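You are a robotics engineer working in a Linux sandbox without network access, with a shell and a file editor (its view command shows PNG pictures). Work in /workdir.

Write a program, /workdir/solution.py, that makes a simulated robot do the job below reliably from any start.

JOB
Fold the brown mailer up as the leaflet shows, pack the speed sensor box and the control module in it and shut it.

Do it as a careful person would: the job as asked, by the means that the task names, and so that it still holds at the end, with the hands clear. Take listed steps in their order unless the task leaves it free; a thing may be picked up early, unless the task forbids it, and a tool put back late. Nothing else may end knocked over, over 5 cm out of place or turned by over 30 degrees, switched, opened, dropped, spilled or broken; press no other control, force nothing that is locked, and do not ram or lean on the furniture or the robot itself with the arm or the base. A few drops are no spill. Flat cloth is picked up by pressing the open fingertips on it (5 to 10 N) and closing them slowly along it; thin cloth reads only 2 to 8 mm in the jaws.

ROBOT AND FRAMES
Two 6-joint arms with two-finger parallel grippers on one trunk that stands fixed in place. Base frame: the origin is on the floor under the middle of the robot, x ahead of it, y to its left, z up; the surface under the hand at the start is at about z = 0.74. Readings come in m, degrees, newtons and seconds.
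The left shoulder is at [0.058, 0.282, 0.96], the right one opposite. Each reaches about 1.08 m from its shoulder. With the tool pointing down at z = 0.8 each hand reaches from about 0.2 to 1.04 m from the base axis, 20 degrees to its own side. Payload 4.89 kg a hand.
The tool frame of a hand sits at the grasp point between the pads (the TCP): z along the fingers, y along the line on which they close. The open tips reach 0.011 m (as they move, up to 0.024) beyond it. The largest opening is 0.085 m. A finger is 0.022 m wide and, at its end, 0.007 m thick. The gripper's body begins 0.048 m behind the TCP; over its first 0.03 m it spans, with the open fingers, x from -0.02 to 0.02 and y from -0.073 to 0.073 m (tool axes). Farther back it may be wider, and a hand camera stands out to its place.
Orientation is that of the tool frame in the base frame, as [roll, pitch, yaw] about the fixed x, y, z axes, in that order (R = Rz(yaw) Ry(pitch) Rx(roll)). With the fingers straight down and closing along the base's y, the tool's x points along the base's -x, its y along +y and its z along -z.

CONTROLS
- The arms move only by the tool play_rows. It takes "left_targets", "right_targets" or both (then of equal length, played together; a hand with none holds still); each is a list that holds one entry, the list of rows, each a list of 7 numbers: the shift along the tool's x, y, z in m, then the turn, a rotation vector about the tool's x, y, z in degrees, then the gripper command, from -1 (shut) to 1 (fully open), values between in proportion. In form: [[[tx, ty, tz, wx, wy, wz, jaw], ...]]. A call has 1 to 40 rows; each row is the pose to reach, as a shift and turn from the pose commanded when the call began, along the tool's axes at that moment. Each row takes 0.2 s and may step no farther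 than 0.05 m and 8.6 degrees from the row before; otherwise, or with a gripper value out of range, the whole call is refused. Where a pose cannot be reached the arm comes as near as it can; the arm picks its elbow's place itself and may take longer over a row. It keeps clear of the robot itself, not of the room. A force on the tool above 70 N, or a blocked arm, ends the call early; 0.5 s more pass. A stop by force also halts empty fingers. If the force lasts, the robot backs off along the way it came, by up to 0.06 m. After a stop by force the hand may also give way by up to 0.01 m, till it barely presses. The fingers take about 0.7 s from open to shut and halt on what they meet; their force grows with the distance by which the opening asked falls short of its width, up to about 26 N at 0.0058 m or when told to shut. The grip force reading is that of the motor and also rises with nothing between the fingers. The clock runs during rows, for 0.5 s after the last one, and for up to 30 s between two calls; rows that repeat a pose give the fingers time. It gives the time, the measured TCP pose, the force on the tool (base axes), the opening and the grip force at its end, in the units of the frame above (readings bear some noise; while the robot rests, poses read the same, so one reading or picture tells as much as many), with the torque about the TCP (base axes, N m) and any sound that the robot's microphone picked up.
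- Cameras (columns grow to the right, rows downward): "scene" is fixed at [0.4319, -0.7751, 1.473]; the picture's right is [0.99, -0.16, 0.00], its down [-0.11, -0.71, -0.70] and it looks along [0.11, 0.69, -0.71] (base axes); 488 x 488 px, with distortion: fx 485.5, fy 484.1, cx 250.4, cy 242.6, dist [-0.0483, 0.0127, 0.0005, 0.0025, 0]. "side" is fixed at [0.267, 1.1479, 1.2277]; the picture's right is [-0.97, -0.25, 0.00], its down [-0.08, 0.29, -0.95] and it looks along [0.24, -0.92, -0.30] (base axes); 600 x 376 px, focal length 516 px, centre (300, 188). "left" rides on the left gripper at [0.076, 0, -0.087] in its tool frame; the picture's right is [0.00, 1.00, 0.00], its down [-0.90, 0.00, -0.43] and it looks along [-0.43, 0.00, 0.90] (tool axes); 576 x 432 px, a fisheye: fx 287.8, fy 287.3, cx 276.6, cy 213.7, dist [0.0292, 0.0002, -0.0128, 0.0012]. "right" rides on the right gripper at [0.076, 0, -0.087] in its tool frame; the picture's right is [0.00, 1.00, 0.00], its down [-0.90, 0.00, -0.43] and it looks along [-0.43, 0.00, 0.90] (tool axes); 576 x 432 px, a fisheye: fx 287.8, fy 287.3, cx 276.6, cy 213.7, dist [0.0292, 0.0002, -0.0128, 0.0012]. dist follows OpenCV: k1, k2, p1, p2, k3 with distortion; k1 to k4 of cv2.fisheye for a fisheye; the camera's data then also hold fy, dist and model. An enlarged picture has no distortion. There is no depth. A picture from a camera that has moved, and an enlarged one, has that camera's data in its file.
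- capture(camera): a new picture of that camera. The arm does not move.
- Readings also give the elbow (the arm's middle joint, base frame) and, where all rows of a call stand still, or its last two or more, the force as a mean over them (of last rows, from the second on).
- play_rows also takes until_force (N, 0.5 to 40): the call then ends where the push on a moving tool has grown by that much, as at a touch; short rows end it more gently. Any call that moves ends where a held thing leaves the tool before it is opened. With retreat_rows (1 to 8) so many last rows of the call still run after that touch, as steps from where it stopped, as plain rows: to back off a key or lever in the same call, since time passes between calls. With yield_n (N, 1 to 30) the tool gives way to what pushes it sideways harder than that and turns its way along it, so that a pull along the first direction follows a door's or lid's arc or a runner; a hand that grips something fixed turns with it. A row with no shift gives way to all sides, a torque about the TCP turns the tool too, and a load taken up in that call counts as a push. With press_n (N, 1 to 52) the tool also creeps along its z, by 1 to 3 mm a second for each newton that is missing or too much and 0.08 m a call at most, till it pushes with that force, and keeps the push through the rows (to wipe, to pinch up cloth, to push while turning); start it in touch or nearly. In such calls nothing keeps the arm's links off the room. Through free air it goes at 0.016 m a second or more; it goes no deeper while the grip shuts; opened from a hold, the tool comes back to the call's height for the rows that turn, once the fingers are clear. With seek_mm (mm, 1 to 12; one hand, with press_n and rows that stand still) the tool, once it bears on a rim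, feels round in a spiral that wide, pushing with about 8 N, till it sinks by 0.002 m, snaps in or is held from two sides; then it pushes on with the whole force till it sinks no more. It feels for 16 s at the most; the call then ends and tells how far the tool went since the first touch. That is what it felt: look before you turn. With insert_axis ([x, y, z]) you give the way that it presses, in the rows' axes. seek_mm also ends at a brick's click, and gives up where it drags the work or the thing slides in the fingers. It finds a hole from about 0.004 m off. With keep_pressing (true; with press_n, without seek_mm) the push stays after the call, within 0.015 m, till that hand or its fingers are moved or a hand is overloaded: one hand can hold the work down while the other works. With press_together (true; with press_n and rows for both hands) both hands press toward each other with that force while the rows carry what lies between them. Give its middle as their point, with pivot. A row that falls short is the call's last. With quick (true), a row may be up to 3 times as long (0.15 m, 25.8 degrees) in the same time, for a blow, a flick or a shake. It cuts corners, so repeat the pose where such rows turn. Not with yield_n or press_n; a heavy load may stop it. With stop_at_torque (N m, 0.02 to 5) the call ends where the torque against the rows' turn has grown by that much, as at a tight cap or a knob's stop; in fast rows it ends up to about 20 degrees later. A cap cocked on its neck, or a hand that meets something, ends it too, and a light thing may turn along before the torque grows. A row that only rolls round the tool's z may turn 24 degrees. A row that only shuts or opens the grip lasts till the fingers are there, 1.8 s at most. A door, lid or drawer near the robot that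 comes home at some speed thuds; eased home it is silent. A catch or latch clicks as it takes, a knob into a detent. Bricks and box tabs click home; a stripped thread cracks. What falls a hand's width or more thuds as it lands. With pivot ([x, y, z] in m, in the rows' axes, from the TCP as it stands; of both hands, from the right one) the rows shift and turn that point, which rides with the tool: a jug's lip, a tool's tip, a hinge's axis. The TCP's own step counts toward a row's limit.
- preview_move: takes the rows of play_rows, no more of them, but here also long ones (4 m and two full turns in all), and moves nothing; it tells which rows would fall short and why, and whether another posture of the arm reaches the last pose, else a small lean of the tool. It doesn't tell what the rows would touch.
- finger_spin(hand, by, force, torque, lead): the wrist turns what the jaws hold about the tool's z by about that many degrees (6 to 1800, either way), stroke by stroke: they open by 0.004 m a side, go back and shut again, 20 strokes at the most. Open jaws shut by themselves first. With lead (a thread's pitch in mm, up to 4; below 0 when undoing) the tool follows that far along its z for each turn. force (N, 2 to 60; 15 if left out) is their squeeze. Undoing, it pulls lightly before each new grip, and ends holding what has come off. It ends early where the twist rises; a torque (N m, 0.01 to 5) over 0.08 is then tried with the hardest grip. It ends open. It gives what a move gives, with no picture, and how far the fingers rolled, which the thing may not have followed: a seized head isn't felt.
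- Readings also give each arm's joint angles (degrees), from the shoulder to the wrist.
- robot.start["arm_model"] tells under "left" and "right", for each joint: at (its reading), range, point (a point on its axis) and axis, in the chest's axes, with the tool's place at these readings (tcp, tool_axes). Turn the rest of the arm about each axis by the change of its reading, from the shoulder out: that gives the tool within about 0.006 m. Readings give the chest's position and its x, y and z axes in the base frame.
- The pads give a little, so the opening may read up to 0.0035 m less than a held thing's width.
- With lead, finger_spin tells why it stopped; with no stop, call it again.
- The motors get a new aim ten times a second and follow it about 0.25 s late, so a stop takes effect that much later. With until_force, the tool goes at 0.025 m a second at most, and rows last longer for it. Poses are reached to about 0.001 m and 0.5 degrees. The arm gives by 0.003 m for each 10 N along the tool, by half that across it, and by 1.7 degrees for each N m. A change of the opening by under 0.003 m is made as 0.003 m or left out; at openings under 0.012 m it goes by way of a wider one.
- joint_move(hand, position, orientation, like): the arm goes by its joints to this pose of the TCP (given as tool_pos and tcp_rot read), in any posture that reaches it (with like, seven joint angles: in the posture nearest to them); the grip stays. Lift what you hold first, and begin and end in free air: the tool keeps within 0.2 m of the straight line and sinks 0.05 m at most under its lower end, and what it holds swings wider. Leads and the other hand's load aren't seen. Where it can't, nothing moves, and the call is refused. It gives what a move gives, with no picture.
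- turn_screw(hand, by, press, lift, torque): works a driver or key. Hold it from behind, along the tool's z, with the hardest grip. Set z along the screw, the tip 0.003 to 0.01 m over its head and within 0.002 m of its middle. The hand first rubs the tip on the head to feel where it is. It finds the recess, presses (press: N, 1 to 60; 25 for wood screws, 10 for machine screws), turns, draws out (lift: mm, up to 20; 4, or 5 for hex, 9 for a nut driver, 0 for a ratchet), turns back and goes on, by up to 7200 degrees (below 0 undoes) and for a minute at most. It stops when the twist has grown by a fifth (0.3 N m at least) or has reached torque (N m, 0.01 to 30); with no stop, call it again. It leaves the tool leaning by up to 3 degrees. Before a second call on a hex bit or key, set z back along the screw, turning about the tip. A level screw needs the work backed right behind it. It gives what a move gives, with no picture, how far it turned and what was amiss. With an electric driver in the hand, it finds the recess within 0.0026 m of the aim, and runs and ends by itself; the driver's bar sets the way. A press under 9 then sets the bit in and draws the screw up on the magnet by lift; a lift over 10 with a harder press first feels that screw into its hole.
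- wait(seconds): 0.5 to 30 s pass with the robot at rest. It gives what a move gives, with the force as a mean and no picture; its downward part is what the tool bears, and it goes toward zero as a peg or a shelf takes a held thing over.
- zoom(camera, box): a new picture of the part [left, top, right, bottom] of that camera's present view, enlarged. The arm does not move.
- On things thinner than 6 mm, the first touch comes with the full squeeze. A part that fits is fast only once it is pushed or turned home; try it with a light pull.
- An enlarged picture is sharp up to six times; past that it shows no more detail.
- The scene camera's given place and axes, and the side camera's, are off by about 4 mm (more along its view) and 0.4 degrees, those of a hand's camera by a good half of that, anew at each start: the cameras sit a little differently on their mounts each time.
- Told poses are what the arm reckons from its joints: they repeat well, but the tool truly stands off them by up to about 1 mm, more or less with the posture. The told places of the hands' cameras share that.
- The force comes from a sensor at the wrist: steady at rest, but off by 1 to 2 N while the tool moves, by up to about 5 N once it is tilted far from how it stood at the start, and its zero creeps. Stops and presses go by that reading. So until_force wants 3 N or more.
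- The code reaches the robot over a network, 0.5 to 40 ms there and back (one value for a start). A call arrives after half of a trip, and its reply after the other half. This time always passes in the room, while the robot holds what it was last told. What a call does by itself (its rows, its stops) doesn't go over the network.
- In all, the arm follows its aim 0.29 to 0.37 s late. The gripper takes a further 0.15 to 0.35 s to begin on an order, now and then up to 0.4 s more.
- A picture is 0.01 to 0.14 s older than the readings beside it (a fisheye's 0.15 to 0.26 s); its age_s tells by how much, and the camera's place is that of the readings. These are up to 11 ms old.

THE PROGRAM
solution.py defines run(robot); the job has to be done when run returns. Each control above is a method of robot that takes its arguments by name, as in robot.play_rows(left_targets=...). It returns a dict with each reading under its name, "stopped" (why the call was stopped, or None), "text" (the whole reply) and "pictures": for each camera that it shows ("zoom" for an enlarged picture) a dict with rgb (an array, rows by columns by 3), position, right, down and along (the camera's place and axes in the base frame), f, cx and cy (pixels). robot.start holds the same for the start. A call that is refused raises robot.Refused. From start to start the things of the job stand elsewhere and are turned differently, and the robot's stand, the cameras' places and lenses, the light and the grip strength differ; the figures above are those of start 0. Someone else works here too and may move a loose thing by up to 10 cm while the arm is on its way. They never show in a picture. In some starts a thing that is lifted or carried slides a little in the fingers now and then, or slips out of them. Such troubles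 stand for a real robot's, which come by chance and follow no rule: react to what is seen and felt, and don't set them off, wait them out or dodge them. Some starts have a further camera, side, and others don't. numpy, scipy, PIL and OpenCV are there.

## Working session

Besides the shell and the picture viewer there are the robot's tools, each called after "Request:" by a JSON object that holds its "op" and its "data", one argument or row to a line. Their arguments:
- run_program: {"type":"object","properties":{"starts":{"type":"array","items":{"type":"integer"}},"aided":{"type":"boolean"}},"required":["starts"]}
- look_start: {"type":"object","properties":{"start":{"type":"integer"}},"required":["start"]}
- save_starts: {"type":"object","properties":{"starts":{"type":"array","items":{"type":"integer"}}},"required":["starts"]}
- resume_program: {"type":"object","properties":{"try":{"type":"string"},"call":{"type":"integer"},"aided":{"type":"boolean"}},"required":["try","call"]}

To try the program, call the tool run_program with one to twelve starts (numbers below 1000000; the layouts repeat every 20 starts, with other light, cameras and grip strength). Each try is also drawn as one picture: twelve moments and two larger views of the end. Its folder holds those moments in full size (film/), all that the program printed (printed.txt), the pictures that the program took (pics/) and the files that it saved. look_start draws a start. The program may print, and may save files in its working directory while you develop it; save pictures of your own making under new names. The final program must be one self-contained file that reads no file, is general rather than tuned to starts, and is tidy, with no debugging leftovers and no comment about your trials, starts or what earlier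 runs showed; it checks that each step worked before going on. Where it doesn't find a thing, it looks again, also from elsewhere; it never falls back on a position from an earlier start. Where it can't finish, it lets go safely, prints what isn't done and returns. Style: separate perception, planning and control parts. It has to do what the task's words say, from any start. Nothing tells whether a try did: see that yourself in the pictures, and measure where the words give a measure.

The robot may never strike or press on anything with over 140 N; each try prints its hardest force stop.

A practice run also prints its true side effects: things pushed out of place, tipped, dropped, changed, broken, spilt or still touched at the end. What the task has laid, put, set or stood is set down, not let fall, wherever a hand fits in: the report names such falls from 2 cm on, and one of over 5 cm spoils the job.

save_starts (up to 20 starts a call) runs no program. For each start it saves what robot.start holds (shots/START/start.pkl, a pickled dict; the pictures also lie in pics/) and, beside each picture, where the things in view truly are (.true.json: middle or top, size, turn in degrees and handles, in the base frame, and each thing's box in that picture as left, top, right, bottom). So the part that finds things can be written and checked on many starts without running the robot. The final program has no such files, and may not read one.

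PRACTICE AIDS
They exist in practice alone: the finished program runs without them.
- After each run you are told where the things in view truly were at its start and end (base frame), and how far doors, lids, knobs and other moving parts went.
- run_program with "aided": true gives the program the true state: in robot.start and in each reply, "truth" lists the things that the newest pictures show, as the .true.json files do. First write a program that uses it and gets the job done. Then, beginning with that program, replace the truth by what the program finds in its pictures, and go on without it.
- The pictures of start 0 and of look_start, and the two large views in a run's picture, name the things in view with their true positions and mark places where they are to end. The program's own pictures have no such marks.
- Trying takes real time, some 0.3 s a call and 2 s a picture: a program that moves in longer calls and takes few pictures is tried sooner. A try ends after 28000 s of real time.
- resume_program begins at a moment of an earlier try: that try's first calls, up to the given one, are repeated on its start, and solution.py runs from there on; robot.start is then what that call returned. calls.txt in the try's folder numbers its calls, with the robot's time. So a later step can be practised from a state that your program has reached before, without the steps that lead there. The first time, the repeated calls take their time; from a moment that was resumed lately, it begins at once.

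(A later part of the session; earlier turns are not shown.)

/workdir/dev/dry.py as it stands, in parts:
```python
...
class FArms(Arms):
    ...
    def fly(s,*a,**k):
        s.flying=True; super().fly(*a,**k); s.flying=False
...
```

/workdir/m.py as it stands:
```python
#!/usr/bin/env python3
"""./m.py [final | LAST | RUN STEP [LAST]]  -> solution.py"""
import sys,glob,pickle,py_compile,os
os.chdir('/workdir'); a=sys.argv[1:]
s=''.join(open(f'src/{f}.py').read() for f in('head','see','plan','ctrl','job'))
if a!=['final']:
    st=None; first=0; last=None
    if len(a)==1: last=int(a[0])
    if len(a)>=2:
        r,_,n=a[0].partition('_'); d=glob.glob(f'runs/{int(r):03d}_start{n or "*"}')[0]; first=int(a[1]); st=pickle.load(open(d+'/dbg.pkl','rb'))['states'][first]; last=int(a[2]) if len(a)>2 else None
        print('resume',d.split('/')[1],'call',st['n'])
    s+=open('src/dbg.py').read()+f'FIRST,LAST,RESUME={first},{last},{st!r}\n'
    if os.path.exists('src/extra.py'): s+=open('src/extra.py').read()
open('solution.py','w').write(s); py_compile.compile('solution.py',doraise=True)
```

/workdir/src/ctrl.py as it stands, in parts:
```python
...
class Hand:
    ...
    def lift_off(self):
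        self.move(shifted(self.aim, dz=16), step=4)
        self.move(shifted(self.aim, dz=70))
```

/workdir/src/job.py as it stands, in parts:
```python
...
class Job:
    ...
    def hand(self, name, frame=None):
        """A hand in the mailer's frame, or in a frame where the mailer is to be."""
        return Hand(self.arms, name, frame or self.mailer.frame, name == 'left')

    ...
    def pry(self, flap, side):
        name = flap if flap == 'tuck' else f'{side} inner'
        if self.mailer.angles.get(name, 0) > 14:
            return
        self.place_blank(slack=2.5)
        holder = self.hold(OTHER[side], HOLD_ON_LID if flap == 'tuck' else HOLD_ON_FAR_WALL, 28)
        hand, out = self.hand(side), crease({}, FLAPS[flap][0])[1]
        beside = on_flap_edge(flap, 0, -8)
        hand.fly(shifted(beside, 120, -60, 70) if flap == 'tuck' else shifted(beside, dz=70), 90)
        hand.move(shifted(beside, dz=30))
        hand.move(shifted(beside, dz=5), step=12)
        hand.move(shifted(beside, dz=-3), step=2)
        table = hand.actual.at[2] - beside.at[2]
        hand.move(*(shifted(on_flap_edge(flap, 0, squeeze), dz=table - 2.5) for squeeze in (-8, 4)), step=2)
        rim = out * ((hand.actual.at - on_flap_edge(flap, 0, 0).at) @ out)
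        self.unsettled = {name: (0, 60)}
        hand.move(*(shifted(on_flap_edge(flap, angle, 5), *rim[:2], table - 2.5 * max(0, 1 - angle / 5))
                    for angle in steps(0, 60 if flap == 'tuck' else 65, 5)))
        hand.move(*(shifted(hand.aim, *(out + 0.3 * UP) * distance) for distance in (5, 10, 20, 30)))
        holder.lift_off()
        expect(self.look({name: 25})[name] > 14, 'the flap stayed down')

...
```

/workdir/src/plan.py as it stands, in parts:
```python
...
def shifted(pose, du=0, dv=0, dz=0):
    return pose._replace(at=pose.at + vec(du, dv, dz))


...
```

```bash
cd /workdir && python - <<'E'
s=open('src/job.py').read()
s=s.replace("""        hand.fly(shifted(beside, 120, -60, 70) if flap == 'tuck' else shifted(beside, dz=70), 90)
""","""        aside = shifted(beside, 120, -60, 80) if flap == 'tuck' else shifted(beside, dz=80)
        hand.fly(aside, 90)
""")
s=s.replace("""for distance in (5, 10, 20, 30)))
        holder.lift_off()""","""for distance in (5, 10, 20, 30)), aside)
        holder.lift_off()""")
open('src/job.py','w').write(s)
E
timeout 560 python dev/dry.py "460,0,12,0,steps_=[3,4,5],card=True" "260,0,-5,0,steps_=[3,4,5],card=True"; ./m.py
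```

```text
edge 460 du 0 dv 12 yaw 0 rows 2164
   4 raise the right inner wa l|r:19
   5 raise the left inner wal l|r:19
edge 260 du 0 dv -5 yaw 0 rows 2168
   4 raise the right inner wa l|r:19
   5 raise the left inner wal l|r:19
```

Request:
{"op": "run_program", "data": {
  "starts": [11,19,3,6],
  "aided": true
}}

```text
start 11: the program ran to its end; ended at 734 s after 387 calls; force stops 1, the hardest at 80 N; side effects: none; picture: runs/043_start11/film.png
truly, at the start (base frame, m): brown mailer middle [0.4, 0.029, 0.741], turned 143.0 degrees; speed sensor box middle [0.449, 0.4, 0.749], turned 177.0 degrees; brown mailer inside top [0.398, 0.026, 0.743], turned 143.0 degrees; control module middle [0.39, -0.314, 0.749], turned -175.0 degrees; brown mailer right front ear middle [0.362, 0.157, 0.741], turned to -0.0 degrees (shut 90.0, open 0.0); brown mailer front wall middle [0.449, 0.094, 0.741], turned to 0.0 degrees (shut 90.0, open 0.0); brown mailer left inner wall middle [0.548, -0.081, 0.741], turned to -0.0 degrees (shut 90.0, open 0.0); brown mailer left wall top middle [0.522, -0.062, 0.741], turned to -0.0 degrees (shut 90.0, open 0.0); brown mailer left outer wall middle [0.495, -0.042, 0.741], turned to -0.0 degrees (shut 90.0, open 0.0); brown mailer left front ear middle [0.534, 0.029, 0.741], turned to -0.0 degrees (shut 90.0, open 0.0); leaflet middle [0.808, 0.071, 0.873], turned -77.0 degrees; brown mailer left back ear middle [0.439, -0.099, 0.741], turned to 0.0 degrees (shut 90.0, open 0.0); brown mailer right outer wall middle [0.305, 0.1, 0.741], turned to -0.0 degrees (shut 90.0, open 0.0); brown mailer left lid wing middle [0.383, -0.16, 0.741], turned to 0.0 degrees (shut 90.0, open 0.0); brown mailer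 right wall top middle [0.279, 0.12, 0.741], turned to -0.0 degrees (shut 90.0, open 0.0); brown mailer right inner wall middle [0.253, 0.139, 0.741], turned to -0.0 degrees (shut 90.0, open 0.0)
truly, at the end (base frame, m): brown mailer middle [0.446, 0.039, 0.741], turned -91.0 degrees; speed sensor box middle [0.449, 0.4, 0.749], turned 177.0 degrees; brown mailer inside top [0.45, 0.039, 0.743], turned -91.0 degrees; control module middle [0.486, -0.385, 0.749], turned -175.0 degrees; brown mailer left lid wing middle [0.504, 0.137, 0.851], turned to 0.1 degrees (shut 90.0, open 0.0); brown mailer tuck flap middle [0.496, 0.038, 0.926], turned to 18.9 degrees (shut 90.0, open 0.0); brown mailer right lid wing middle [0.483, -0.053, 0.852], turned to 49.2 degrees (shut 90.0, open 0.0); brown mailer lid middle [0.501, 0.038, 0.851], turned to -1.1 degrees (shut 90.0, open 0.0); brown mailer left wall top middle [0.448, 0.124, 0.802], turned to 89.3 degrees (shut 90.0, open 0.0); brown mailer left back ear middle [0.478, 0.124, 0.771], turned to 89.4 degrees (shut 90.0, open 0.0); brown mailer left outer wall middle [0.448, 0.128, 0.772], turned to 89.5 degrees (shut 90.0, open 0.0); brown mailer left inner wall middle [0.448, 0.121, 0.772], turned to 90.0 degrees (shut 90.0, open 0.0); brown mailer right inner wall middle [0.442, -0.138, 0.762], turned to 31.8 degrees (shut 90.0, open 0.0); brown mailer left front ear middle [0.419, 0.125, 0.77], turned to 89.4 degrees (shut 90.0, open 0.0); brown mailer right back ear middle [0.483, -0.065, 0.77], turned to 35.3 degrees (shut 90.0, open 0.0); brown mailer back wall middle [0.498, 0.038, 0.772], turned to 88.6 degrees (shut 90.0, open 0.0)
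truly, parts that move: brown mailer right front ear turns from 90 (shut) to 0 (open) degrees: -0 at the start, -64.5 to 148.3 on the way, 76.3 at the end; brown mailer front wall turns from 90 (shut) to 0 (open) degrees: 0 at the start, 0 to 157.1 on the way, 90.3 at the end; brown mailer left inner wall turns from 90 (shut) to 0 (open) degrees: -0 at the start, -0.1 to 137.1 on the way, 90 at the end; brown mailer left wall top turns from 90 (shut) to 0 (open) degrees: -0 at the start, -0 to 90.9 on the way, 89.3 at the end; brown mailer left outer wall turns from 90 (shut) to 0 (open) degrees: -0 at the start, -0.1 to 90.5 on the way, 89.5 at the end; brown mailer left front ear turns from 90 (shut) to 0 (open) degrees: -0 at the start, -64.5 to 157.7 on the way, 89.4 at the end; brown mailer left back ear turns from 90 (shut) to 0 (open) degrees: 0 at the start, -54.5 to 158.7 on the way, 89.4 at the end; brown mailer right outer wall turns from 90 (shut) to 0 (open) degrees: -0 at the start, -7.5 to 1.2 on the way, 0.1 at the end
[246] pinch at [-28.6   0.6] -0.2  err [-0.   0.8] -0.1 back=89/89 tuck=26/19!
  [259] look at [-39.2   0.7] -0.3 mis 0.024 err [0.8 1. ] -0.2 front=90 back=88/87 tuck=26/19! Rfe=83 Rbe=81/53 Rwing=0/49!
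9 fold the right ears in t=491 F=44
  [264] pinch at [-38.2   2.1] -0.6  err [1.3 1.3] 0.0 back=87/87 tuck=26/19! Rbe=81/53! Rwing=0/49!
  [277] look at [-38.7   1.2] -0.5 mis 0.041 err [1.2 0.5] 0.3 front=91 back=75/77 tuck=26/19! Lfe=83/82 Lbe=84/82 Rbe=81/53! Rwing=0/49!
10 fold the left ears in t=541 F=3
  [282] pinch at [-38.2   2.3] -0.0  err [1.8 1.5] -0.0 back=75/77 Rbe=81/53! Rwing=0/49!
   [289] NOTE stopped in row 38 (left hand): the held thing left the tool; the commanded pose is now the measured one
   [292] NOTE stopped in row 3 (left hand): the held thing left the tool; the commanded pose is now the measured one
   [295] NOTE heard: click
  [303] look at [-38.8   1.8] -0.6 mis 0.023 err [1.2 1. ] -0.5 front=93 back=90/89 tuck=26/19! Louter=90/90 Ltop=90/89 Linner=90/90 Rbe=81/53! Rwing=0/49!
11 roll the left side wal t=594 F=38
  [308] pinch at [-39.    1.3] -1.2  err [0.5 1.6] -0.5 back=90/89 Rbe=81/53! Rwing=0/49!
  [329] look at [-38.3   1. ] -1.2 mis 0.023 err [1.2 1.2] -0.5 front=93 back=90/89 tuck=26/19! Router=0 Rtop=-0 Rinner=39/32 Rbe=90/37! Rwing=0/49!
Trouble while trying to roll the right side wall and lock its tab: the side wall sprang open.
  [332] look at [-38.3   1. ] -1.3 mis 0.023 err [1.3 1.2] -0.5 tuck=26/19! Rbe=90/37! Rwing=0/49!
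  [337] pinch at [-38.4   2.6] -1.7  err [0.5 1.8] -0.4 back=90/89 Rfe=90/76! Rbe=90/37! Rwing=0/49!
  [358] look at [-38.2   1.7] -1.5 mis 0.028 err [0.9 0.9] -0.1 front=93 back=89/89 tuck=26/19! Router=0 Rtop=0 Rinner=40/32 Rbe=90/36! Rwing=0/49!
Trouble while trying to roll the right side wall and lock its tab: the side wall sprang open.
  [361] look at [-38.1   1.7] -1.5 mis 0.028 err [1.  0.9] -0.1 tuck=26/19! Rinner=40/32! Rbe=90/36! Rwing=0/49!
  [366] pinch at [-38.5   3.1] -1.7  err [0.4 1.8] -0.6 back=89/89 Rfe=90/76! Rbe=90/36! Rwing=0/49!
  [387] look at [-38.    2.1] -1.6 mis 0.030 err [1.  0.8] -0.4 front=93 back=89/89 tuck=26/19! Router=1 Rtop=-2 Rinner=43/32 Rbe=90/35! Rwing=0/49!
Trouble while trying to roll the right side wall and lock its tab: the side wall sprang open.
12 roll the right side wa t=734 F=49
Not done: roll the right side wall and lock its tab; bend the lid back; pack the speed sensor box; pack the control module; fold the wings and the tuck flap; shut the lid.

start 19: the program ran to its end; ended at 779 s after 395 calls; force stops 0; side effects: none; picture: runs/043_start19/film.png
truly, at the start (base frame, m): brown mailer middle [0.712, 0.092, 0.741], turned 36.0 degrees; speed sensor box middle [0.584, 0.477, 0.749], turned -84.0 degrees; brown mailer inside top [0.71, 0.095, 0.743], turned 36.0 degrees; control module middle [0.69, -0.211, 0.749], turned -147.0 degrees; brown mailer left inner wall middle [0.563, -0.017, 0.741], turned to -0.0 degrees (shut 90.0, open 0.0); brown mailer left wall top middle [0.59, 0.002, 0.741], turned to -0.0 degrees (shut 90.0, open 0.0); brown mailer tuck flap middle [0.571, 0.283, 0.741], turned to -0.0 degrees (shut 90.0, open 0.0); brown mailer left outer wall middle [0.616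, 0.022, 0.741], turned to -0.0 degrees (shut 90.0, open 0.0); brown mailer left front ear middle [0.673, -0.036, 0.741], turned to -0.0 degrees (shut 90.0, open 0.0); brown mailer lid middle [0.616, 0.222, 0.741], turned to -0.0 degrees (shut 90.0, open 0.0); brown mailer left back ear middle [0.578, 0.093, 0.741], turned to 0.0 degrees (shut 90.0, open 0.0); brown mailer left lid wing middle [0.537, 0.163, 0.741], turned to 0.0 degrees (shut 90.0, open 0.0); brown mailer right lid wing middle [0.696, 0.281, 0.741], turned to 0.0 degrees (shut 90.0, open 0.0); brown mailer front wall middle [0.76, 0.026, 0.741], turned to 0.0 degrees (shut 90.0, open 0.0); brown mailer back wall middle [0.664, 0.158, 0.741], turned to -0.0 degrees (shut 90.0, open 0.0); brown mailer right back ear middle [0.751, 0.22, 0.741], turned to 0.0 degrees (shut 90.0, open 0.0)
truly, at the end (base frame, m): brown mailer middle [0.534, -0.002, 0.741], turned -93.0 degrees; speed sensor box middle [0.584, 0.477, 0.749], turned -84.0 degrees; brown mailer inside top [0.538, -0.002, 0.743], turned -93.0 degrees; control module middle [0.601, -0.384, 0.749], turned -148.0 degrees; brown mailer left lid wing middle [0.592, 0.094, 0.852], turned to 0.1 degrees (shut 90.0, open 0.0); brown mailer right lid wing middle [0.567, -0.095, 0.852], turned to 47.7 degrees (shut 90.0, open 0.0); brown mailer tuck flap middle [0.576, -0.004, 0.925], turned to 26.5 degrees (shut 90.0, open 0.0); brown mailer lid middle [0.587, -0.004, 0.851], turned to 0.7 degrees (shut 90.0, open 0.0); brown mailer left wall top middle [0.538, 0.083, 0.802], turned to 82.7 degrees (shut 90.0, open 0.0); brown mailer right back ear middle [0.567, -0.106, 0.77], turned to 40.0 degrees (shut 90.0, open 0.0); brown mailer right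 inner wall middle [0.526, -0.181, 0.757], turned to 32.7 degrees (shut 90.0, open 0.0); brown mailer left back ear middle [0.567, 0.082, 0.771], turned to 89.4 degrees (shut 90.0, open 0.0); brown mailer left outer wall middle [0.538, 0.086, 0.772], turned to 89.6 degrees (shut 90.0, open 0.0); brown mailer left inner wall middle [0.538, 0.079, 0.773], turned to 96.5 degrees (shut 90.0, open 0.0); brown mailer right wall top middle [0.527, -0.154, 0.742], turned to 0.0 degrees (shut 90.0, open 0.0); brown mailer right front ear middle [0.499, -0.095, 0.77], turned to 63.7 degrees (shut 90.0, open 0.0)
truly, parts that move: brown mailer left inner wall turns from 90 (shut) to 0 (open) degrees: -0 at the start, -0 to 138.6 on the way, 96.5 at the end; brown mailer left wall top turns from 90 (shut) to 0 (open) degrees: -0 at the start, -0 to 84.3 on the way, 82.7 at the end; brown mailer tuck flap turns from 90 (shut) to 0 (open) degrees: -0 at the start, -0 to 58.4 on the way, 26.5 at the end; brown mailer left outer wall turns from 90 (shut) to 0 (open) degrees: -0 at the start, -0.1 to 90.4 on the way, 89.6 at the end; brown mailer left front ear turns from 90 (shut) to 0 (open) degrees: -0 at the start, -65.9 to 155.8 on the way, 89.4 at the end; brown mailer lid turns from 90 (shut) to 0 (open) degrees: -0 at the start, -8.2 to 11.6 on the way, 0.7 at the end; brown mailer left back ear turns from 90 (shut) to 0 (open) degrees: 0 at the start, -55.1 to 157.6 on the way, 89.4 at the end; brown mailer left lid wing turns from 90 (shut) to 0 (open) degrees: 0 at the start, 0 to 0.3 on the way, 0.1 at the end
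ack=88/88 tuck=36/26! Rfe=82 Rbe=82/53 Rwing=0/48!
9 fold the right ears in t=513 F=31
  [269] pinch at [0.6 1. ] -0.3  err [0.6 1.5] -0.0 back=87/88 tuck=36/26! Rfe=82/73! Rbe=82/53! Rwing=0/48!
  [282] look at [ 0.2 -0.2] -0.4 mis 0.038 front=91 back=78 tuck=36/26! Lfe=83/81 Lbe=82/82 Rfe=82/73! Rbe=82/53! Rwing=0/48!
10 fold the left ears in t=568 F=2
  [287] pinch at [0.7 0.8] -0.0  err [-0.3  1.4] 0.2 back=78/78 Rfe=82/73! Rbe=82/53! Rwing=0/48!
   [295] NOTE stopped in row 4 (left hand): the held thing left the tool; the commanded pose is now the measured one
   [301] NOTE heard: click
  [309] look at [-0.9  1.6] -1.3 mis 0.025 err [-0.4  0.6] -0.7 front=92 back=90 tuck=36/26! Louter=92/90 Ltop=90/83 Linner=90/96 Rfe=82/73! Rbe=82/53! Rwing=0/48!
11 roll the left side wal t=623 F=40
  [314] pinch at [-0.4  0.9] -1.7  err [-0.4  0.2] -0.4 back=90/88 tuck=36/26! Rfe=82/73! Rbe=82/53!
  [335] look at [-0.1  0.8] -1.8 mis 0.024 err [-0.2  0.8] -0.5 front=93 back=90 tuck=36/26! Router=0 Rtop=1/-0 Rinner=29/31 Rfe=90/67! Rbe=90/41! Rwing=0/48!
Trouble while trying to roll the right side wall and lock its tab: the side wall sprang open.
  [338] look at [-0.2  0.8] -1.8 mis 0.025 err [-0.2  0.8] -0.5 tuck=36/26! Rfe=90/67! Rbe=90/41! Rwing=0/48!
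  [343] pinch at [0.1 0.3] -2.0  err [-0.4  0.6] -0.1 back=90/89 tuck=36/26! Rfe=90/67! Rwing=0/48!
   [357] NOTE stopped in row 6 (right hand): the held thing left the tool; the commanded pose is now the measured one
  [365] look at [0.9 0.8] -2.5 mis 0.024 err [-0.1  0.8] -0.5 front=92 back=90 tuck=36/26! Router=0 Rtop=-2/-0 Rinner=32/32 Rbe=90/40! Rwing=0/48!
Trouble while trying to roll the right side wall and lock its tab: the side wall sprang open.
  [368] look at [0.8 0.9] -2.5 mis 0.024 err [-0.2  0.9] -0.5 tuck=36/26! Rbe=90/40! Rwing=0/48!
  [373] pinch at [ 1.3 -0.2] -2.6  err [-0.6 -0.6] -0.3 back=90/89 tuck=36/26! Rfe=90/68! Rwing=0/48!
   [387] NOTE stopped in row 6 (right hand): the held thing left the tool; the commanded pose is now the measured one
  [395] look at [1.5 1.1] -3.0 mis 0.024 err [-0.5  1. ] -0.4 front=92 back=90 tuck=36/26! Router=1 Rtop=-2/0 Rinner=32/33 Rfe=90/64! Rbe=90/40! Rwing=0/48!
Trouble while trying to roll the right side wall and lock its tab: the side wall sprang open.
12 roll the right side wa t=779 F=46
Not done: roll the right side wall and lock its tab; bend the lid back; pack the speed sensor box; pack the control module; fold the wings and the tuck flap; shut the lid.

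start 3: the program ran to its end; ended at 750 s after 384 calls; force stops 0; side effects: none; picture: runs/043_start3/film.png
truly, at the start (base frame, m): brown mailer middle [0.479, -0.133, 0.741], turned -9.0 degrees; speed sensor box middle [0.424, 0.299, 0.749], turned 138.0 degrees; brown mailer inside top [0.479, -0.129, 0.743], turned -9.0 degrees; control module middle [0.499, -0.314, 0.749], turned 153.0 degrees; brown mailer tuck flap middle [0.517, 0.101, 0.741], turned to -0.0 degrees (shut 90.0, open 0.0); brown mailer lid middle [0.504, 0.026, 0.741], turned to -0.0 degrees (shut 90.0, open 0.0); brown mailer right lid wing middle [0.602, 0.01, 0.741], turned to 0.0 degrees (shut 90.0, open 0.0); brown mailer left lid wing middle [0.407, 0.042, 0.741], turned to 0.0 degrees (shut 90.0, open 0.0); brown mailer back wall middle [0.492, -0.053, 0.741], turned to -0.0 degrees (shut 90.0, open 0.0); brown mailer right back ear middle [0.598, -0.071, 0.741], turned to 0.0 degrees (shut 90.0, open 0.0); brown mailer left back ear middle [0.385, -0.037, 0.741], turned to 0.0 degrees (shut 90.0, open 0.0); brown mailer right front ear middle [0.572, -0.23, 0.741], turned to -0.0 degrees (shut 90.0, open 0.0); crew four box middle [0.99, -0.5, 0.82], turned -82.0 degrees; brown mailer front wall middle [0.466, -0.214, 0.741], turned to 0.0 degrees (shut 90.0, open 0.0); brown mailer right inner wall middle [0.661, -0.163, 0.741], turned to -0.0 degrees (shut 90.0, open 0.0); brown mailer right wall top middle [0.629, -0.158, 0.741], turned to -0.0 degrees (shut 90.0, open 0.0)
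truly, at the end (base frame, m): brown mailer middle [0.449, 0.0, 0.741], turned -90.0 degrees; speed sensor box middle [0.449, 0.384, 0.749], turned 137.0 degrees; brown mailer inside top [0.453, 0.0, 0.743], turned -90.0 degrees; control module middle [0.453, -0.449, 0.749], turned 154.0 degrees; brown mailer left lid wing middle [0.505, 0.099, 0.851], turned to 0.1 degrees (shut 90.0, open 0.0); brown mailer right lid wing middle [0.487, -0.091, 0.852], turned to 49.5 degrees (shut 90.0, open 0.0); brown mailer tuck flap middle [0.496, 0.0, 0.925], turned to 26.3 degrees (shut 90.0, open 0.0); brown mailer left wall top middle [0.45, 0.086, 0.802], turned to 89.1 degrees (shut 90.0, open 0.0); brown mailer lid middle [0.504, 0.0, 0.851], turned to -1.0 degrees (shut 90.0, open 0.0); brown mailer right back ear middle [0.487, -0.103, 0.77], turned to 36.6 degrees (shut 90.0, open 0.0); brown mailer right inner wall middle [0.448, -0.176, 0.762], turned to 33.7 degrees (shut 90.0, open 0.0); brown mailer left back ear middle [0.48, 0.085, 0.771], turned to 89.4 degrees (shut 90.0, open 0.0); brown mailer left outer wall middle [0.45, 0.089, 0.772], turned to 89.5 degrees (shut 90.0, open 0.0); brown mailer left inner wall middle [0.45, 0.082, 0.772], turned to 90.2 degrees (shut 90.0, open 0.0); brown mailer right wall top middle [0.448, -0.151, 0.742], turned to 7.7 degrees (shut 90.0, open 0.0); brown mailer right front ear middle [0.417, -0.095, 0.77], turned to 62.1 degrees (shut 90.0, open 0.0)
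truly, parts that move: brown mailer tuck flap turns from 90 (shut) to 0 (open) degrees: -0 at the start, -0 to 57.9 on the way, 26.3 at the end; brown mailer lid turns from 90 (shut) to 0 (open) degrees: -0 at the start, -7.9 to 11.5 on the way, -1 at the end; brown mailer right lid wing turns from 90 (shut) to 0 (open) degrees: 0 at the start, 0 to 95.2 on the way, 49.5 at the end; brown mailer left lid wing turns from 90 (shut) to 0 (open) degrees: 0 at the start, 0 to 0.1 on the way, 0.1 at the end; brown mailer back wall turns from 90 (shut) to 0 (open) degrees: -0 at the start, -0 to 156.1 on the way, 88.6 at the end; brown mailer right back ear turns from 90 (shut) to 0 (open) degrees: 0 at the start, -53.8 to 95.5 on the way, 36.6 at the end; brown mailer left back ear turns from 90 (shut) to 0 (open) degrees: 0 at the start, -53.8 to 158 on the way, 89.4 at the end; brown mailer right front ear turns from 90 (shut) to 0 (open) degrees: -0 at the start, -68.3 to 138.1 on the way, 62.1 at the end
! Rfe=82/70! Rbe=82/53! Rwing=0/50!
  [272] look at [0.9 1.7] -0.3 mis 0.037 front=91 back=77 tuck=35/26! Lfe=83/82 Lbe=83/82 Rfe=82/70! Rbe=82/53! Rwing=0/49!
10 fold the left ears in t=547 F=4
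  [277] pinch at [1.2 4.2] 0.4  err [0.2 2. ] 0.4 back=78/77 Rfe=82/70! Rbe=82/53! Rwing=0/49!
   [286] NOTE stopped in row 4 (left hand): the held thing left the tool; the commanded pose is now the measured one
   [289] NOTE heard: click
  [297] look at [-0.1  3.5] -0.3 mis 0.026 err [-0.1  0.5] -0.3 front=93 back=90 tuck=35/26! Louter=91/90 Ltop=90/89 Linner=90/90 Rfe=82/70! Rbe=82/53! Rwing=0/49!
11 roll the left side wal t=600 F=35
  [302] pinch at [-1.1  5.1] -0.6  err [-1.1  1.4] -0.5 back=90/89 tuck=35/26! Rfe=82/70! Rbe=82/53!
   [316] NOTE stopped in row 6 (right hand): the held thing left the tool; the commanded pose is now the measured one
  [324] look at [-0.2  4.2] -0.3 mis 0.028 err [-0.2  0.2] -0.3 front=92 back=89 tuck=35/26! Router=-0 Rtop=1/7 Rinner=40/34 Rfe=90/69! Rbe=90/39! Rwing=0/50!
Trouble while trying to roll the right side wall and lock its tab: the side wall sprang open.
  [327] look at [-0.1  4.2] -0.3 mis 0.028 err [-0.1  0.2] -0.3 tuck=35/26! Rfe=90/69! Rbe=90/39! Rwing=0/50!
  [332] pinch at [-0.4  5.7] -0.5  err [-0.4  1.3] -0.3 back=89/89 tuck=35/26! Rfe=90/69! Rwing=0/50!
   [346] NOTE stopped in row 6 (right hand): the held thing left the tool; the commanded pose is now the measured one
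  [354] look at [-0.5  4.9] -0.3 mis 0.032 err [0.  0.9] 0.3 front=92 back=89 tuck=35/26! Router=-1 Rtop=-1/8 Rinner=44/34 Rfe=90/67! Rbe=90/38! Rwing=0/50!
Trouble while trying to roll the right side wall and lock its tab: the side wall sprang open.
  [357] look at [-0.4  5. ] -0.3 mis 0.033 err [0. 1.] 0.3 tuck=35/26! Rtop=-1/8! Rinner=44/34! Rfe=90/67! Rbe=90/38! Rwing=0/50!
  [362] pinch at [-0.7  5.8] -0.7  err [-0.4  1.5] -0.2 back=89/89 tuck=35/26! Rfe=90/67! Rwing=0/50!
   [376] NOTE stopped in row 6 (right hand): the held thing left the tool; the commanded pose is now the measured one
  [384] look at [-0.7  5.4] -0.5 mis 0.033 err [-0.2  1.3] 0.1 front=92 back=89 tuck=35/26! Router=-0 Rtop=-2/8 Rinner=43/34 Rfe=90/62! Rbe=90/37! Rwing=0/50!
Trouble while trying to roll the right side wall and lock its tab: the side wall sprang open.
12 roll the right side wa t=750 F=47
Not done: roll the right side wall and lock its tab; bend the lid back; pack the speed sensor box; pack the control module; fold the wings and the tuck flap; shut the lid.

start 6: the program ran to its end; ended at 754 s after 374 calls; force stops 0; side effects: none; picture: runs/043_start6/film.png
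truly, at the start (base frame, m): brown mailer middle [0.637, -0.007, 0.741], turned -25.0 degrees; speed sensor box middle [0.683, 0.387, 0.749], turned -98.0 degrees; brown mailer inside top [0.639, -0.004, 0.743], turned -25.0 degrees; control module middle [0.752, -0.339, 0.749], turned 81.0 degrees; brown mailer right front ear middle [0.701, -0.125, 0.741], turned to -0.0 degrees (shut 90.0, open 0.0); brown mailer left lid wing middle [0.616, 0.181, 0.741], turned to 0.0 degrees (shut 90.0, open 0.0); brown mailer tuck flap middle [0.738, 0.208, 0.741], turned to -0.0 degrees (shut 90.0, open 0.0); brown mailer lid middle [0.706, 0.139, 0.741], turned to -0.0 degrees (shut 90.0, open 0.0); brown mailer left back ear middle [0.574, 0.11, 0.741], turned to 0.0 degrees (shut 90.0, open 0.0); brown mailer front wall middle [0.603, -0.081, 0.741], turned to 0.0 degrees (shut 90.0, open 0.0); brown mailer right inner wall middle [0.805, -0.085, 0.741], turned to -0.0 degrees (shut 90.0, open 0.0); brown mailer right wall top middle [0.775, -0.072, 0.741], turned to -0.0 degrees (shut 90.0, open 0.0); brown mailer right outer wall middle [0.745, -0.057, 0.741], turned to -0.0 degrees (shut 90.0, open 0.0); brown mailer back wall middle [0.672, 0.067, 0.741], turned to -0.0 degrees (shut 90.0, open 0.0); brown mailer left outer wall middle [0.53, 0.043, 0.741], turned to -0.0 degrees (shut 90.0, open 0.0); brown mailer left wall top middle [0.5, 0.057, 0.741], turned to -0.0 degrees (shut 90.0, open 0.0)
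truly, at the end (base frame, m): brown mailer middle [0.534, 0.019, 0.741], turned -91.0 degrees; speed sensor box middle [0.683, 0.387, 0.749], turned -98.0 degrees; brown mailer inside top [0.538, 0.019, 0.743], turned -91.0 degrees; control module middle [0.752, -0.339, 0.749], turned 81.0 degrees; brown mailer left lid wing middle [0.588, 0.117, 0.852], turned to 0.1 degrees (shut 90.0, open 0.0); brown mailer tuck flap middle [0.575, 0.018, 0.925], turned to 27.0 degrees (shut 90.0, open 0.0); brown mailer right lid wing middle [0.569, -0.074, 0.852], turned to 47.5 degrees (shut 90.0, open 0.0); brown mailer lid middle [0.587, 0.018, 0.851], turned to 0.9 degrees (shut 90.0, open 0.0); brown mailer left wall top middle [0.535, 0.104, 0.802], turned to 83.0 degrees (shut 90.0, open 0.0); brown mailer left back ear middle [0.565, 0.103, 0.771], turned to 89.4 degrees (shut 90.0, open 0.0); brown mailer right inner wall middle [0.531, -0.156, 0.765], turned to 34.7 degrees (shut 90.0, open 0.0); brown mailer left outer wall middle [0.535, 0.107, 0.772], turned to 89.6 degrees (shut 90.0, open 0.0); brown mailer right back ear middle [0.57, -0.084, 0.77], turned to 38.5 degrees (shut 90.0, open 0.0); brown mailer left inner wall middle [0.535, 0.1, 0.773], turned to 96.3 degrees (shut 90.0, open 0.0); brown mailer left front ear middle [0.506, 0.104, 0.77], turned to 89.4 degrees (shut 90.0, open 0.0); brown mailer right wall top middle [0.531, -0.133, 0.743], turned to 13.3 degrees (shut 90.0, open 0.0)
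truly, parts that move: brown mailer right front ear turns from 90 (shut) to 0 (open) degrees: -0 at the start, -65.1 to 139.4 on the way, 67.4 at the end; brown mailer left lid wing turns from 90 (shut) to 0 (open) degrees: 0 at the start, 0 to 0.1 on the way, 0.1 at the end; brown mailer tuck flap turns from 90 (shut) to 0 (open) degrees: -0 at the start, -0 to 58.1 on the way, 27 at the end; brown mailer lid turns from 90 (shut) to 0 (open) degrees: -0 at the start, -7.6 to 9.7 on the way, 0.9 at the end; brown mailer left back ear turns from 90 (shut) to 0 (open) degrees: 0 at the start, -54.3 to 155.8 on the way, 89.4 at the end; brown mailer front wall turns from 90 (shut) to 0 (open) degrees: 0 at the start, 0 to 157.4 on the way, 89.8 at the end; brown mailer right inner wall turns from 90 (shut) to 0 (open) degrees: -0 at the start, -0 to 55.8 on the way, 34.7 at the end; brown mailer right wall top turns from 90 (shut) to 0 (open) degrees: -0 at the start, -0 to 13.3 on the way, 13.3 at the end
 mis 0.037 err [-1.2 -0.5] 0.0 front=91 back=79 tuck=36/27! Lfe=84/82 Lbe=82/81 Rbe=82/53! Rwing=0/48!
10 fold the left ears in t=548 F=3
  [266] pinch at [-18.6   0.2] 0.4  err [-0.6  0.8] 0.1 back=79/79 Rfe=82/71! Rbe=82/53! Rwing=0/48!
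   [274] NOTE stopped in row 5 (left hand): the held thing left the tool; the commanded pose is now the measured one
   [276] NOTE stopped in row 4 (left hand): the held thing left the tool; the commanded pose is now the measured one
   [279] NOTE heard: click
  [287] look at [-20.1   0.5] -0.2 mis 0.028 err [-0.1  0.5] -0.2 front=93 back=90 tuck=36/27! Louter=91/90 Ltop=90/83 Linner=90/96 Rbe=82/53! Rwing=0/48!
11 roll the left side wal t=603 F=37
  [292] pinch at [-21.6   0.2] -0.3  err [-2.1 -0.1] 0.2 back=90/88 tuck=36/27! Rfe=82/71! Rbe=82/53!
   [306] NOTE stopped in row 6 (right hand): the held thing left the tool; the commanded pose is now the measured one
  [314] look at [-19.7   0.5] -0.6 mis 0.026 err [-0.2  0.5] 0.1 front=93 back=90 tuck=36/27! Router=-1 Rtop=-1/0 Rinner=34/31 Rbe=90/41! Rwing=0/48!
Trouble while trying to roll the right side wall and lock its tab: the side wall sprang open.
  [317] look at [-19.6   0.5] -0.5 mis 0.026 err [-0.1  0.5] 0.1 tuck=36/27! Rbe=90/41! Rwing=0/48!
  [322] pinch at [-19.7   0.7] -0.7  err [-0.5  0.3] -0.2 back=90/89 tuck=36/27! Rfe=90/69! Rwing=0/48!
   [336] NOTE stopped in row 6 (right hand): the held thing left the tool; the commanded pose is now the measured one
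  [344] look at [-19.3   0.5] -0.7 mis 0.025 err [-0.3  0.5] -0.1 front=93 back=90 tuck=36/27! Router=-1 Rtop=-0/1 Rinner=34/32 Rbe=90/40! Rwing=0/48!
Trouble while trying to roll the right side wall and lock its tab: the side wall sprang open.
  [347] look at [-19.3   0.5] -0.8 mis 0.025 err [-0.3  0.4] -0.1 tuck=36/27! Rbe=90/40! Rwing=0/48!
  [352] pinch at [-19.4   0.8] -1.0  err [-0.4  0.6] -0.2 back=90/89 tuck=36/27! Rfe=90/68! Rwing=0/48!
   [366] NOTE stopped in row 6 (right hand): the held thing left the tool; the commanded pose is now the measured one
  [374] look at [-19.   -0.2] -1.2 mis 0.024 err [ 0.  -0.2] -0.6 front=92 back=90 tuck=36/27! Router=0 Rtop=-1/13 Rinner=50/35 Rbe=90/38! Rwing=0/48!
Trouble while trying to roll the right side wall and lock its tab: the side wall sprang open.
12 roll the right side wa t=754 F=47
Not done: roll the right side wall and lock its tab; bend the lid back; pack the speed sensor box; pack the control module; fold the wings and the tuck flap; shut the lid.
```

```bash
cd /workdir && ls runs/043_start3 && head -50 runs/043_start3/printed.txt; echo; grep -n "NOTE\|Trouble" runs/043_start11/printed.txt | head; cat dev/trail.py
```

```text
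calls.txt
dbg.pkl
film
film.png
pics
printed.txt
solution.py
  [6] edge 309.0 at [133.4  81.9] 80.9 mis 0.006 err [-3.  -0.7] 0.0
0 find the mailer and th t=5 F=2
Trouble while trying to lay the blank straight at the table's edge: the speed sensor box is not in the fingers.
  [17] look at [132.8  81.9] 80.7 mis 0.004 err [-3.1 -0.1] -0.2
  [59] look at [36.8  6. ] 24.3 mis 0.002 err [-2.2 -2.2] 0.1
  [76] look at [-2.5 -2. ] -0.7 mis 0.002 err [-1.1 -2.2] -0.1
1 lay the blank straight t=120 F=12
  [90] cal [ 0.6  0.2  4.3 -2.1 -0.1 -0.9] [-1.5  1.2  2.7 -1.  -0.6  0.7] at [-1.8  0.2] -0.8 mis 0.003 err [-0.4  0. ] -0.2
2 measure the cameras ag t=140 F=4
  [108] look at [-1.7 -0. ] -0.8 mis 0.003 err [-0.3 -0.1] -0.2 tuck=24
3 raise the tuck flap of t=172 F=27
  [126] look at [-2.1  0.6] -0.8 mis 0.003 err [-0.4 -0.1] 0.1 Rinner=24/26
4 raise the right inner  t=202 F=26
  [144] look at [-1.8  1. ] -0.7 mis 0.003 err [-0.1 -0.1] -0.1 Linner=23/25
5 raise the left inner w t=231 F=28
  [161] look at [-2.4  0.7] 0.4 mis 0.002 err [-0.1 -0.3] -0.2 back=48 lid=4/2 tuck=35/35
6 raise the lid off the  t=271 F=36
  [180] look at [-1.8  2.8] 1.6 mis 0.002 err [-0.1  0.8] 0.3 front=90 Lfe=-34 Rfe=-34
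7 fold the front wall up t=321 F=37
  [187] pinch at [-1.1  1.5] -0.2  err [-0.8  0.7] -0.1 back=45/46
  [192] look at [-1.3  1.2] -0.3 mis 0.001 err [-1.   0.3] -0.5 front=91 back=45
   [206] NOTE stopped in row 4 (left hand): the held thing left the tool; the commanded pose is now the measured one
  [211] look at [-0.1 -3.6] -1.9 mis 0.003 err [-0.5  0.5] -0.0 front=80 back=90 Lbe=-26/-27 Rbe=-26/-27
8 fold the back wall up t=385 F=39
  [218] pinch at [-1.6  0.7] 0.5  err [-0.6  0.5] 0.5 back=87/87
  [231] look at [-33.    0.8] -0.1 mis 0.023 err [-0.   0.6] -0.2 front=91 back=89/89 tuck=35/26! Rfe=-25 Rbe=81/10 Rwing=0/35!
Trouble while trying to fold the right ears in: an ear still stands out.
  [234] look at [-32.7   0.8] -0.1 mis 0.023 err [0.2 0.6] -0.2 tuck=35/26! Rbe=81/10! Rwing=0/35!
  [239] pinch at [-34.1   2.2] -0.2  err [-1.3  1.4] -0.2 back=89/88 tuck=35/26!
  [252] look at [-50.1   1.7] -0.1 mis 0.020 err [-0.1  0.9] 0.0 front=91 back=88/88 tuck=35/26! Rfe=82 Rbe=82/53 Rwing=0/50!
9 fold the right ears in t=493 F=34
  [259] pinch at [1.8 2. ] -0.6  err [0.6 0.8] 0.0 back=87/87 tuck=35/26! Rfe=82/70! Rbe=82/53! Rwing=0/50!
  [272] look at [0.9 1.7] -0.3 mis 0.037 front=91 back=77 tuck=35/26! Lfe=83/82 Lbe=83/82 Rfe=82/70! Rbe=82/53! Rwing=0/49!
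10 fold the left ears in t=547 F=4
  [277] pinch at [1.2 4.2] 0.4  err [0.2 2. ] 0.4 back=78/77 Rfe=82/70! Rbe=82/53! Rwing=0/49!
   [286] NOTE stopped in row 4 (left hand): the held thing left the tool; the commanded pose is now the measured one
   [289] NOTE heard: click
  [297] look at [-0.1  3.5] -0.3 mis 0.026 err [-0.1  0.5] -0.3 front=93 back=90 tuck=35/26! Louter=91/90 Ltop=90/89 Linner=90/90 Rfe=82/70! Rbe=82/53! Rwing=0/49!
11 roll the left side wal t=600 F=35
  [302] pinch at [-1.1  5.1] -0.6  err [-1.1  1.4] -0.5 back=90/89 tuck=35/26! Rfe=82/70! Rbe=82/53!
   [316] NOTE stopped in row 6 (right hand): the held thing left the tool; the commanded pose is now the measured one
  [324] look at [-0.2  4.2] -0.3 mis 0.028 err [-0.2  0.2] -0.3 front=92 back=89 tuck=35/26! Router=-0 Rtop=1/7 Rinner=40/34 Rfe=90/69! Rbe=90/39! Rwing=0/50!
Trouble while trying to roll the right side wall and lock its tab: the side wall sprang open.
  [327] look at [-0.1  4.2] -0.3 mis 0.028 err [-0.1  0.2] -0.3 tuck=35/26! Rfe=90/69! Rbe=90/39! Rwing=0/50!
  [332] pinch at [-0.4  5.7] -0.5  err [-0.4  1.3] -0.3 back=89/89 tuck=35/26! Rfe=90/69! Rwing=0/50!
   [346] NOTE stopped in row 6 (right hand): the held thing left the tool; the commanded pose is now the measured one
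  [354] look at [-0.5  4.9] -0.3 mis 0.032 err [0.  0.9] 0.3 front=92 back=89 tuck=35/26! Router=-1 Rtop=-1/8 Rinner=44/34 Rfe=90/67! Rbe=90/38! Rwing=0/50!
Trouble while trying to roll the right side wall and lock its tab: the side wall sprang open.
  [357] look at [-0.4  5. ] -0.3 mis 0.033 err [0. 1.] 0.3 tuck=35/26! Rtop=-1/8! Rinner=44/34! Rfe=90/67! Rbe=90/38! Rwing=0/50!
  [362] pinch at [-0.7  5.8] -0.7  err [-0.4  1.5] -0.2 back=89/89 tuck=35/26! Rfe=90/67! Rwing=0/50!

11:   [108] NOTE stopped in row 4 (right hand): the force on the tool passed its limit at 80 N (the readings are from after the stop); the commanded pose is now the measured one
12:Trouble while trying to raise the right inner wall off the table: a move ended early (stopped in row 4 (right hand): the force on the tool passed its limit at 80 N (the readings are from after the stop); the commanded pose is now the measured one).
24:   [213] NOTE stopped in row 4 (left hand): the held thing left the tool; the commanded pose is now the measured one
29:Trouble while trying to fold the right ears in: an ear still stands out.
38:   [289] NOTE stopped in row 38 (left hand): the held thing left the tool; the commanded pose is now the measured one
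39:   [292] NOTE stopped in row 3 (left hand): the held thing left the tool; the commanded pose is now the measured one
40:   [295] NOTE heard: click
45:Trouble while trying to roll the right side wall and lock its tab: the side wall sprang open.
49:Trouble while trying to roll the right side wall and lock its tab: the side wall sprang open.
53:Trouble while trying to roll the right side wall and lock its tab: the side wall sprang open.
import pickle,sys,glob,numpy as np
np.set_printoptions(precision=1,suppress=True,linewidth=200)
d=pickle.load(open(f'/workdir/runs/{int(sys.argv[1]):03d}_start{sys.argv[2]}/dbg.pkl','rb')); a,b=int(sys.argv[3]),int(sys.argv[4]); hs=sys.argv[5:] or ['left','right']
for n,t,H in d['trail']:
    if a<=n<=b: print(n,round(t,1),*[f"| {h[0]} {np.array(H[h][0])*1000-[0,0,740]} w={H[h][2]*1000:.1f} F={np.array(H[h][3])}" for h in hs])
```

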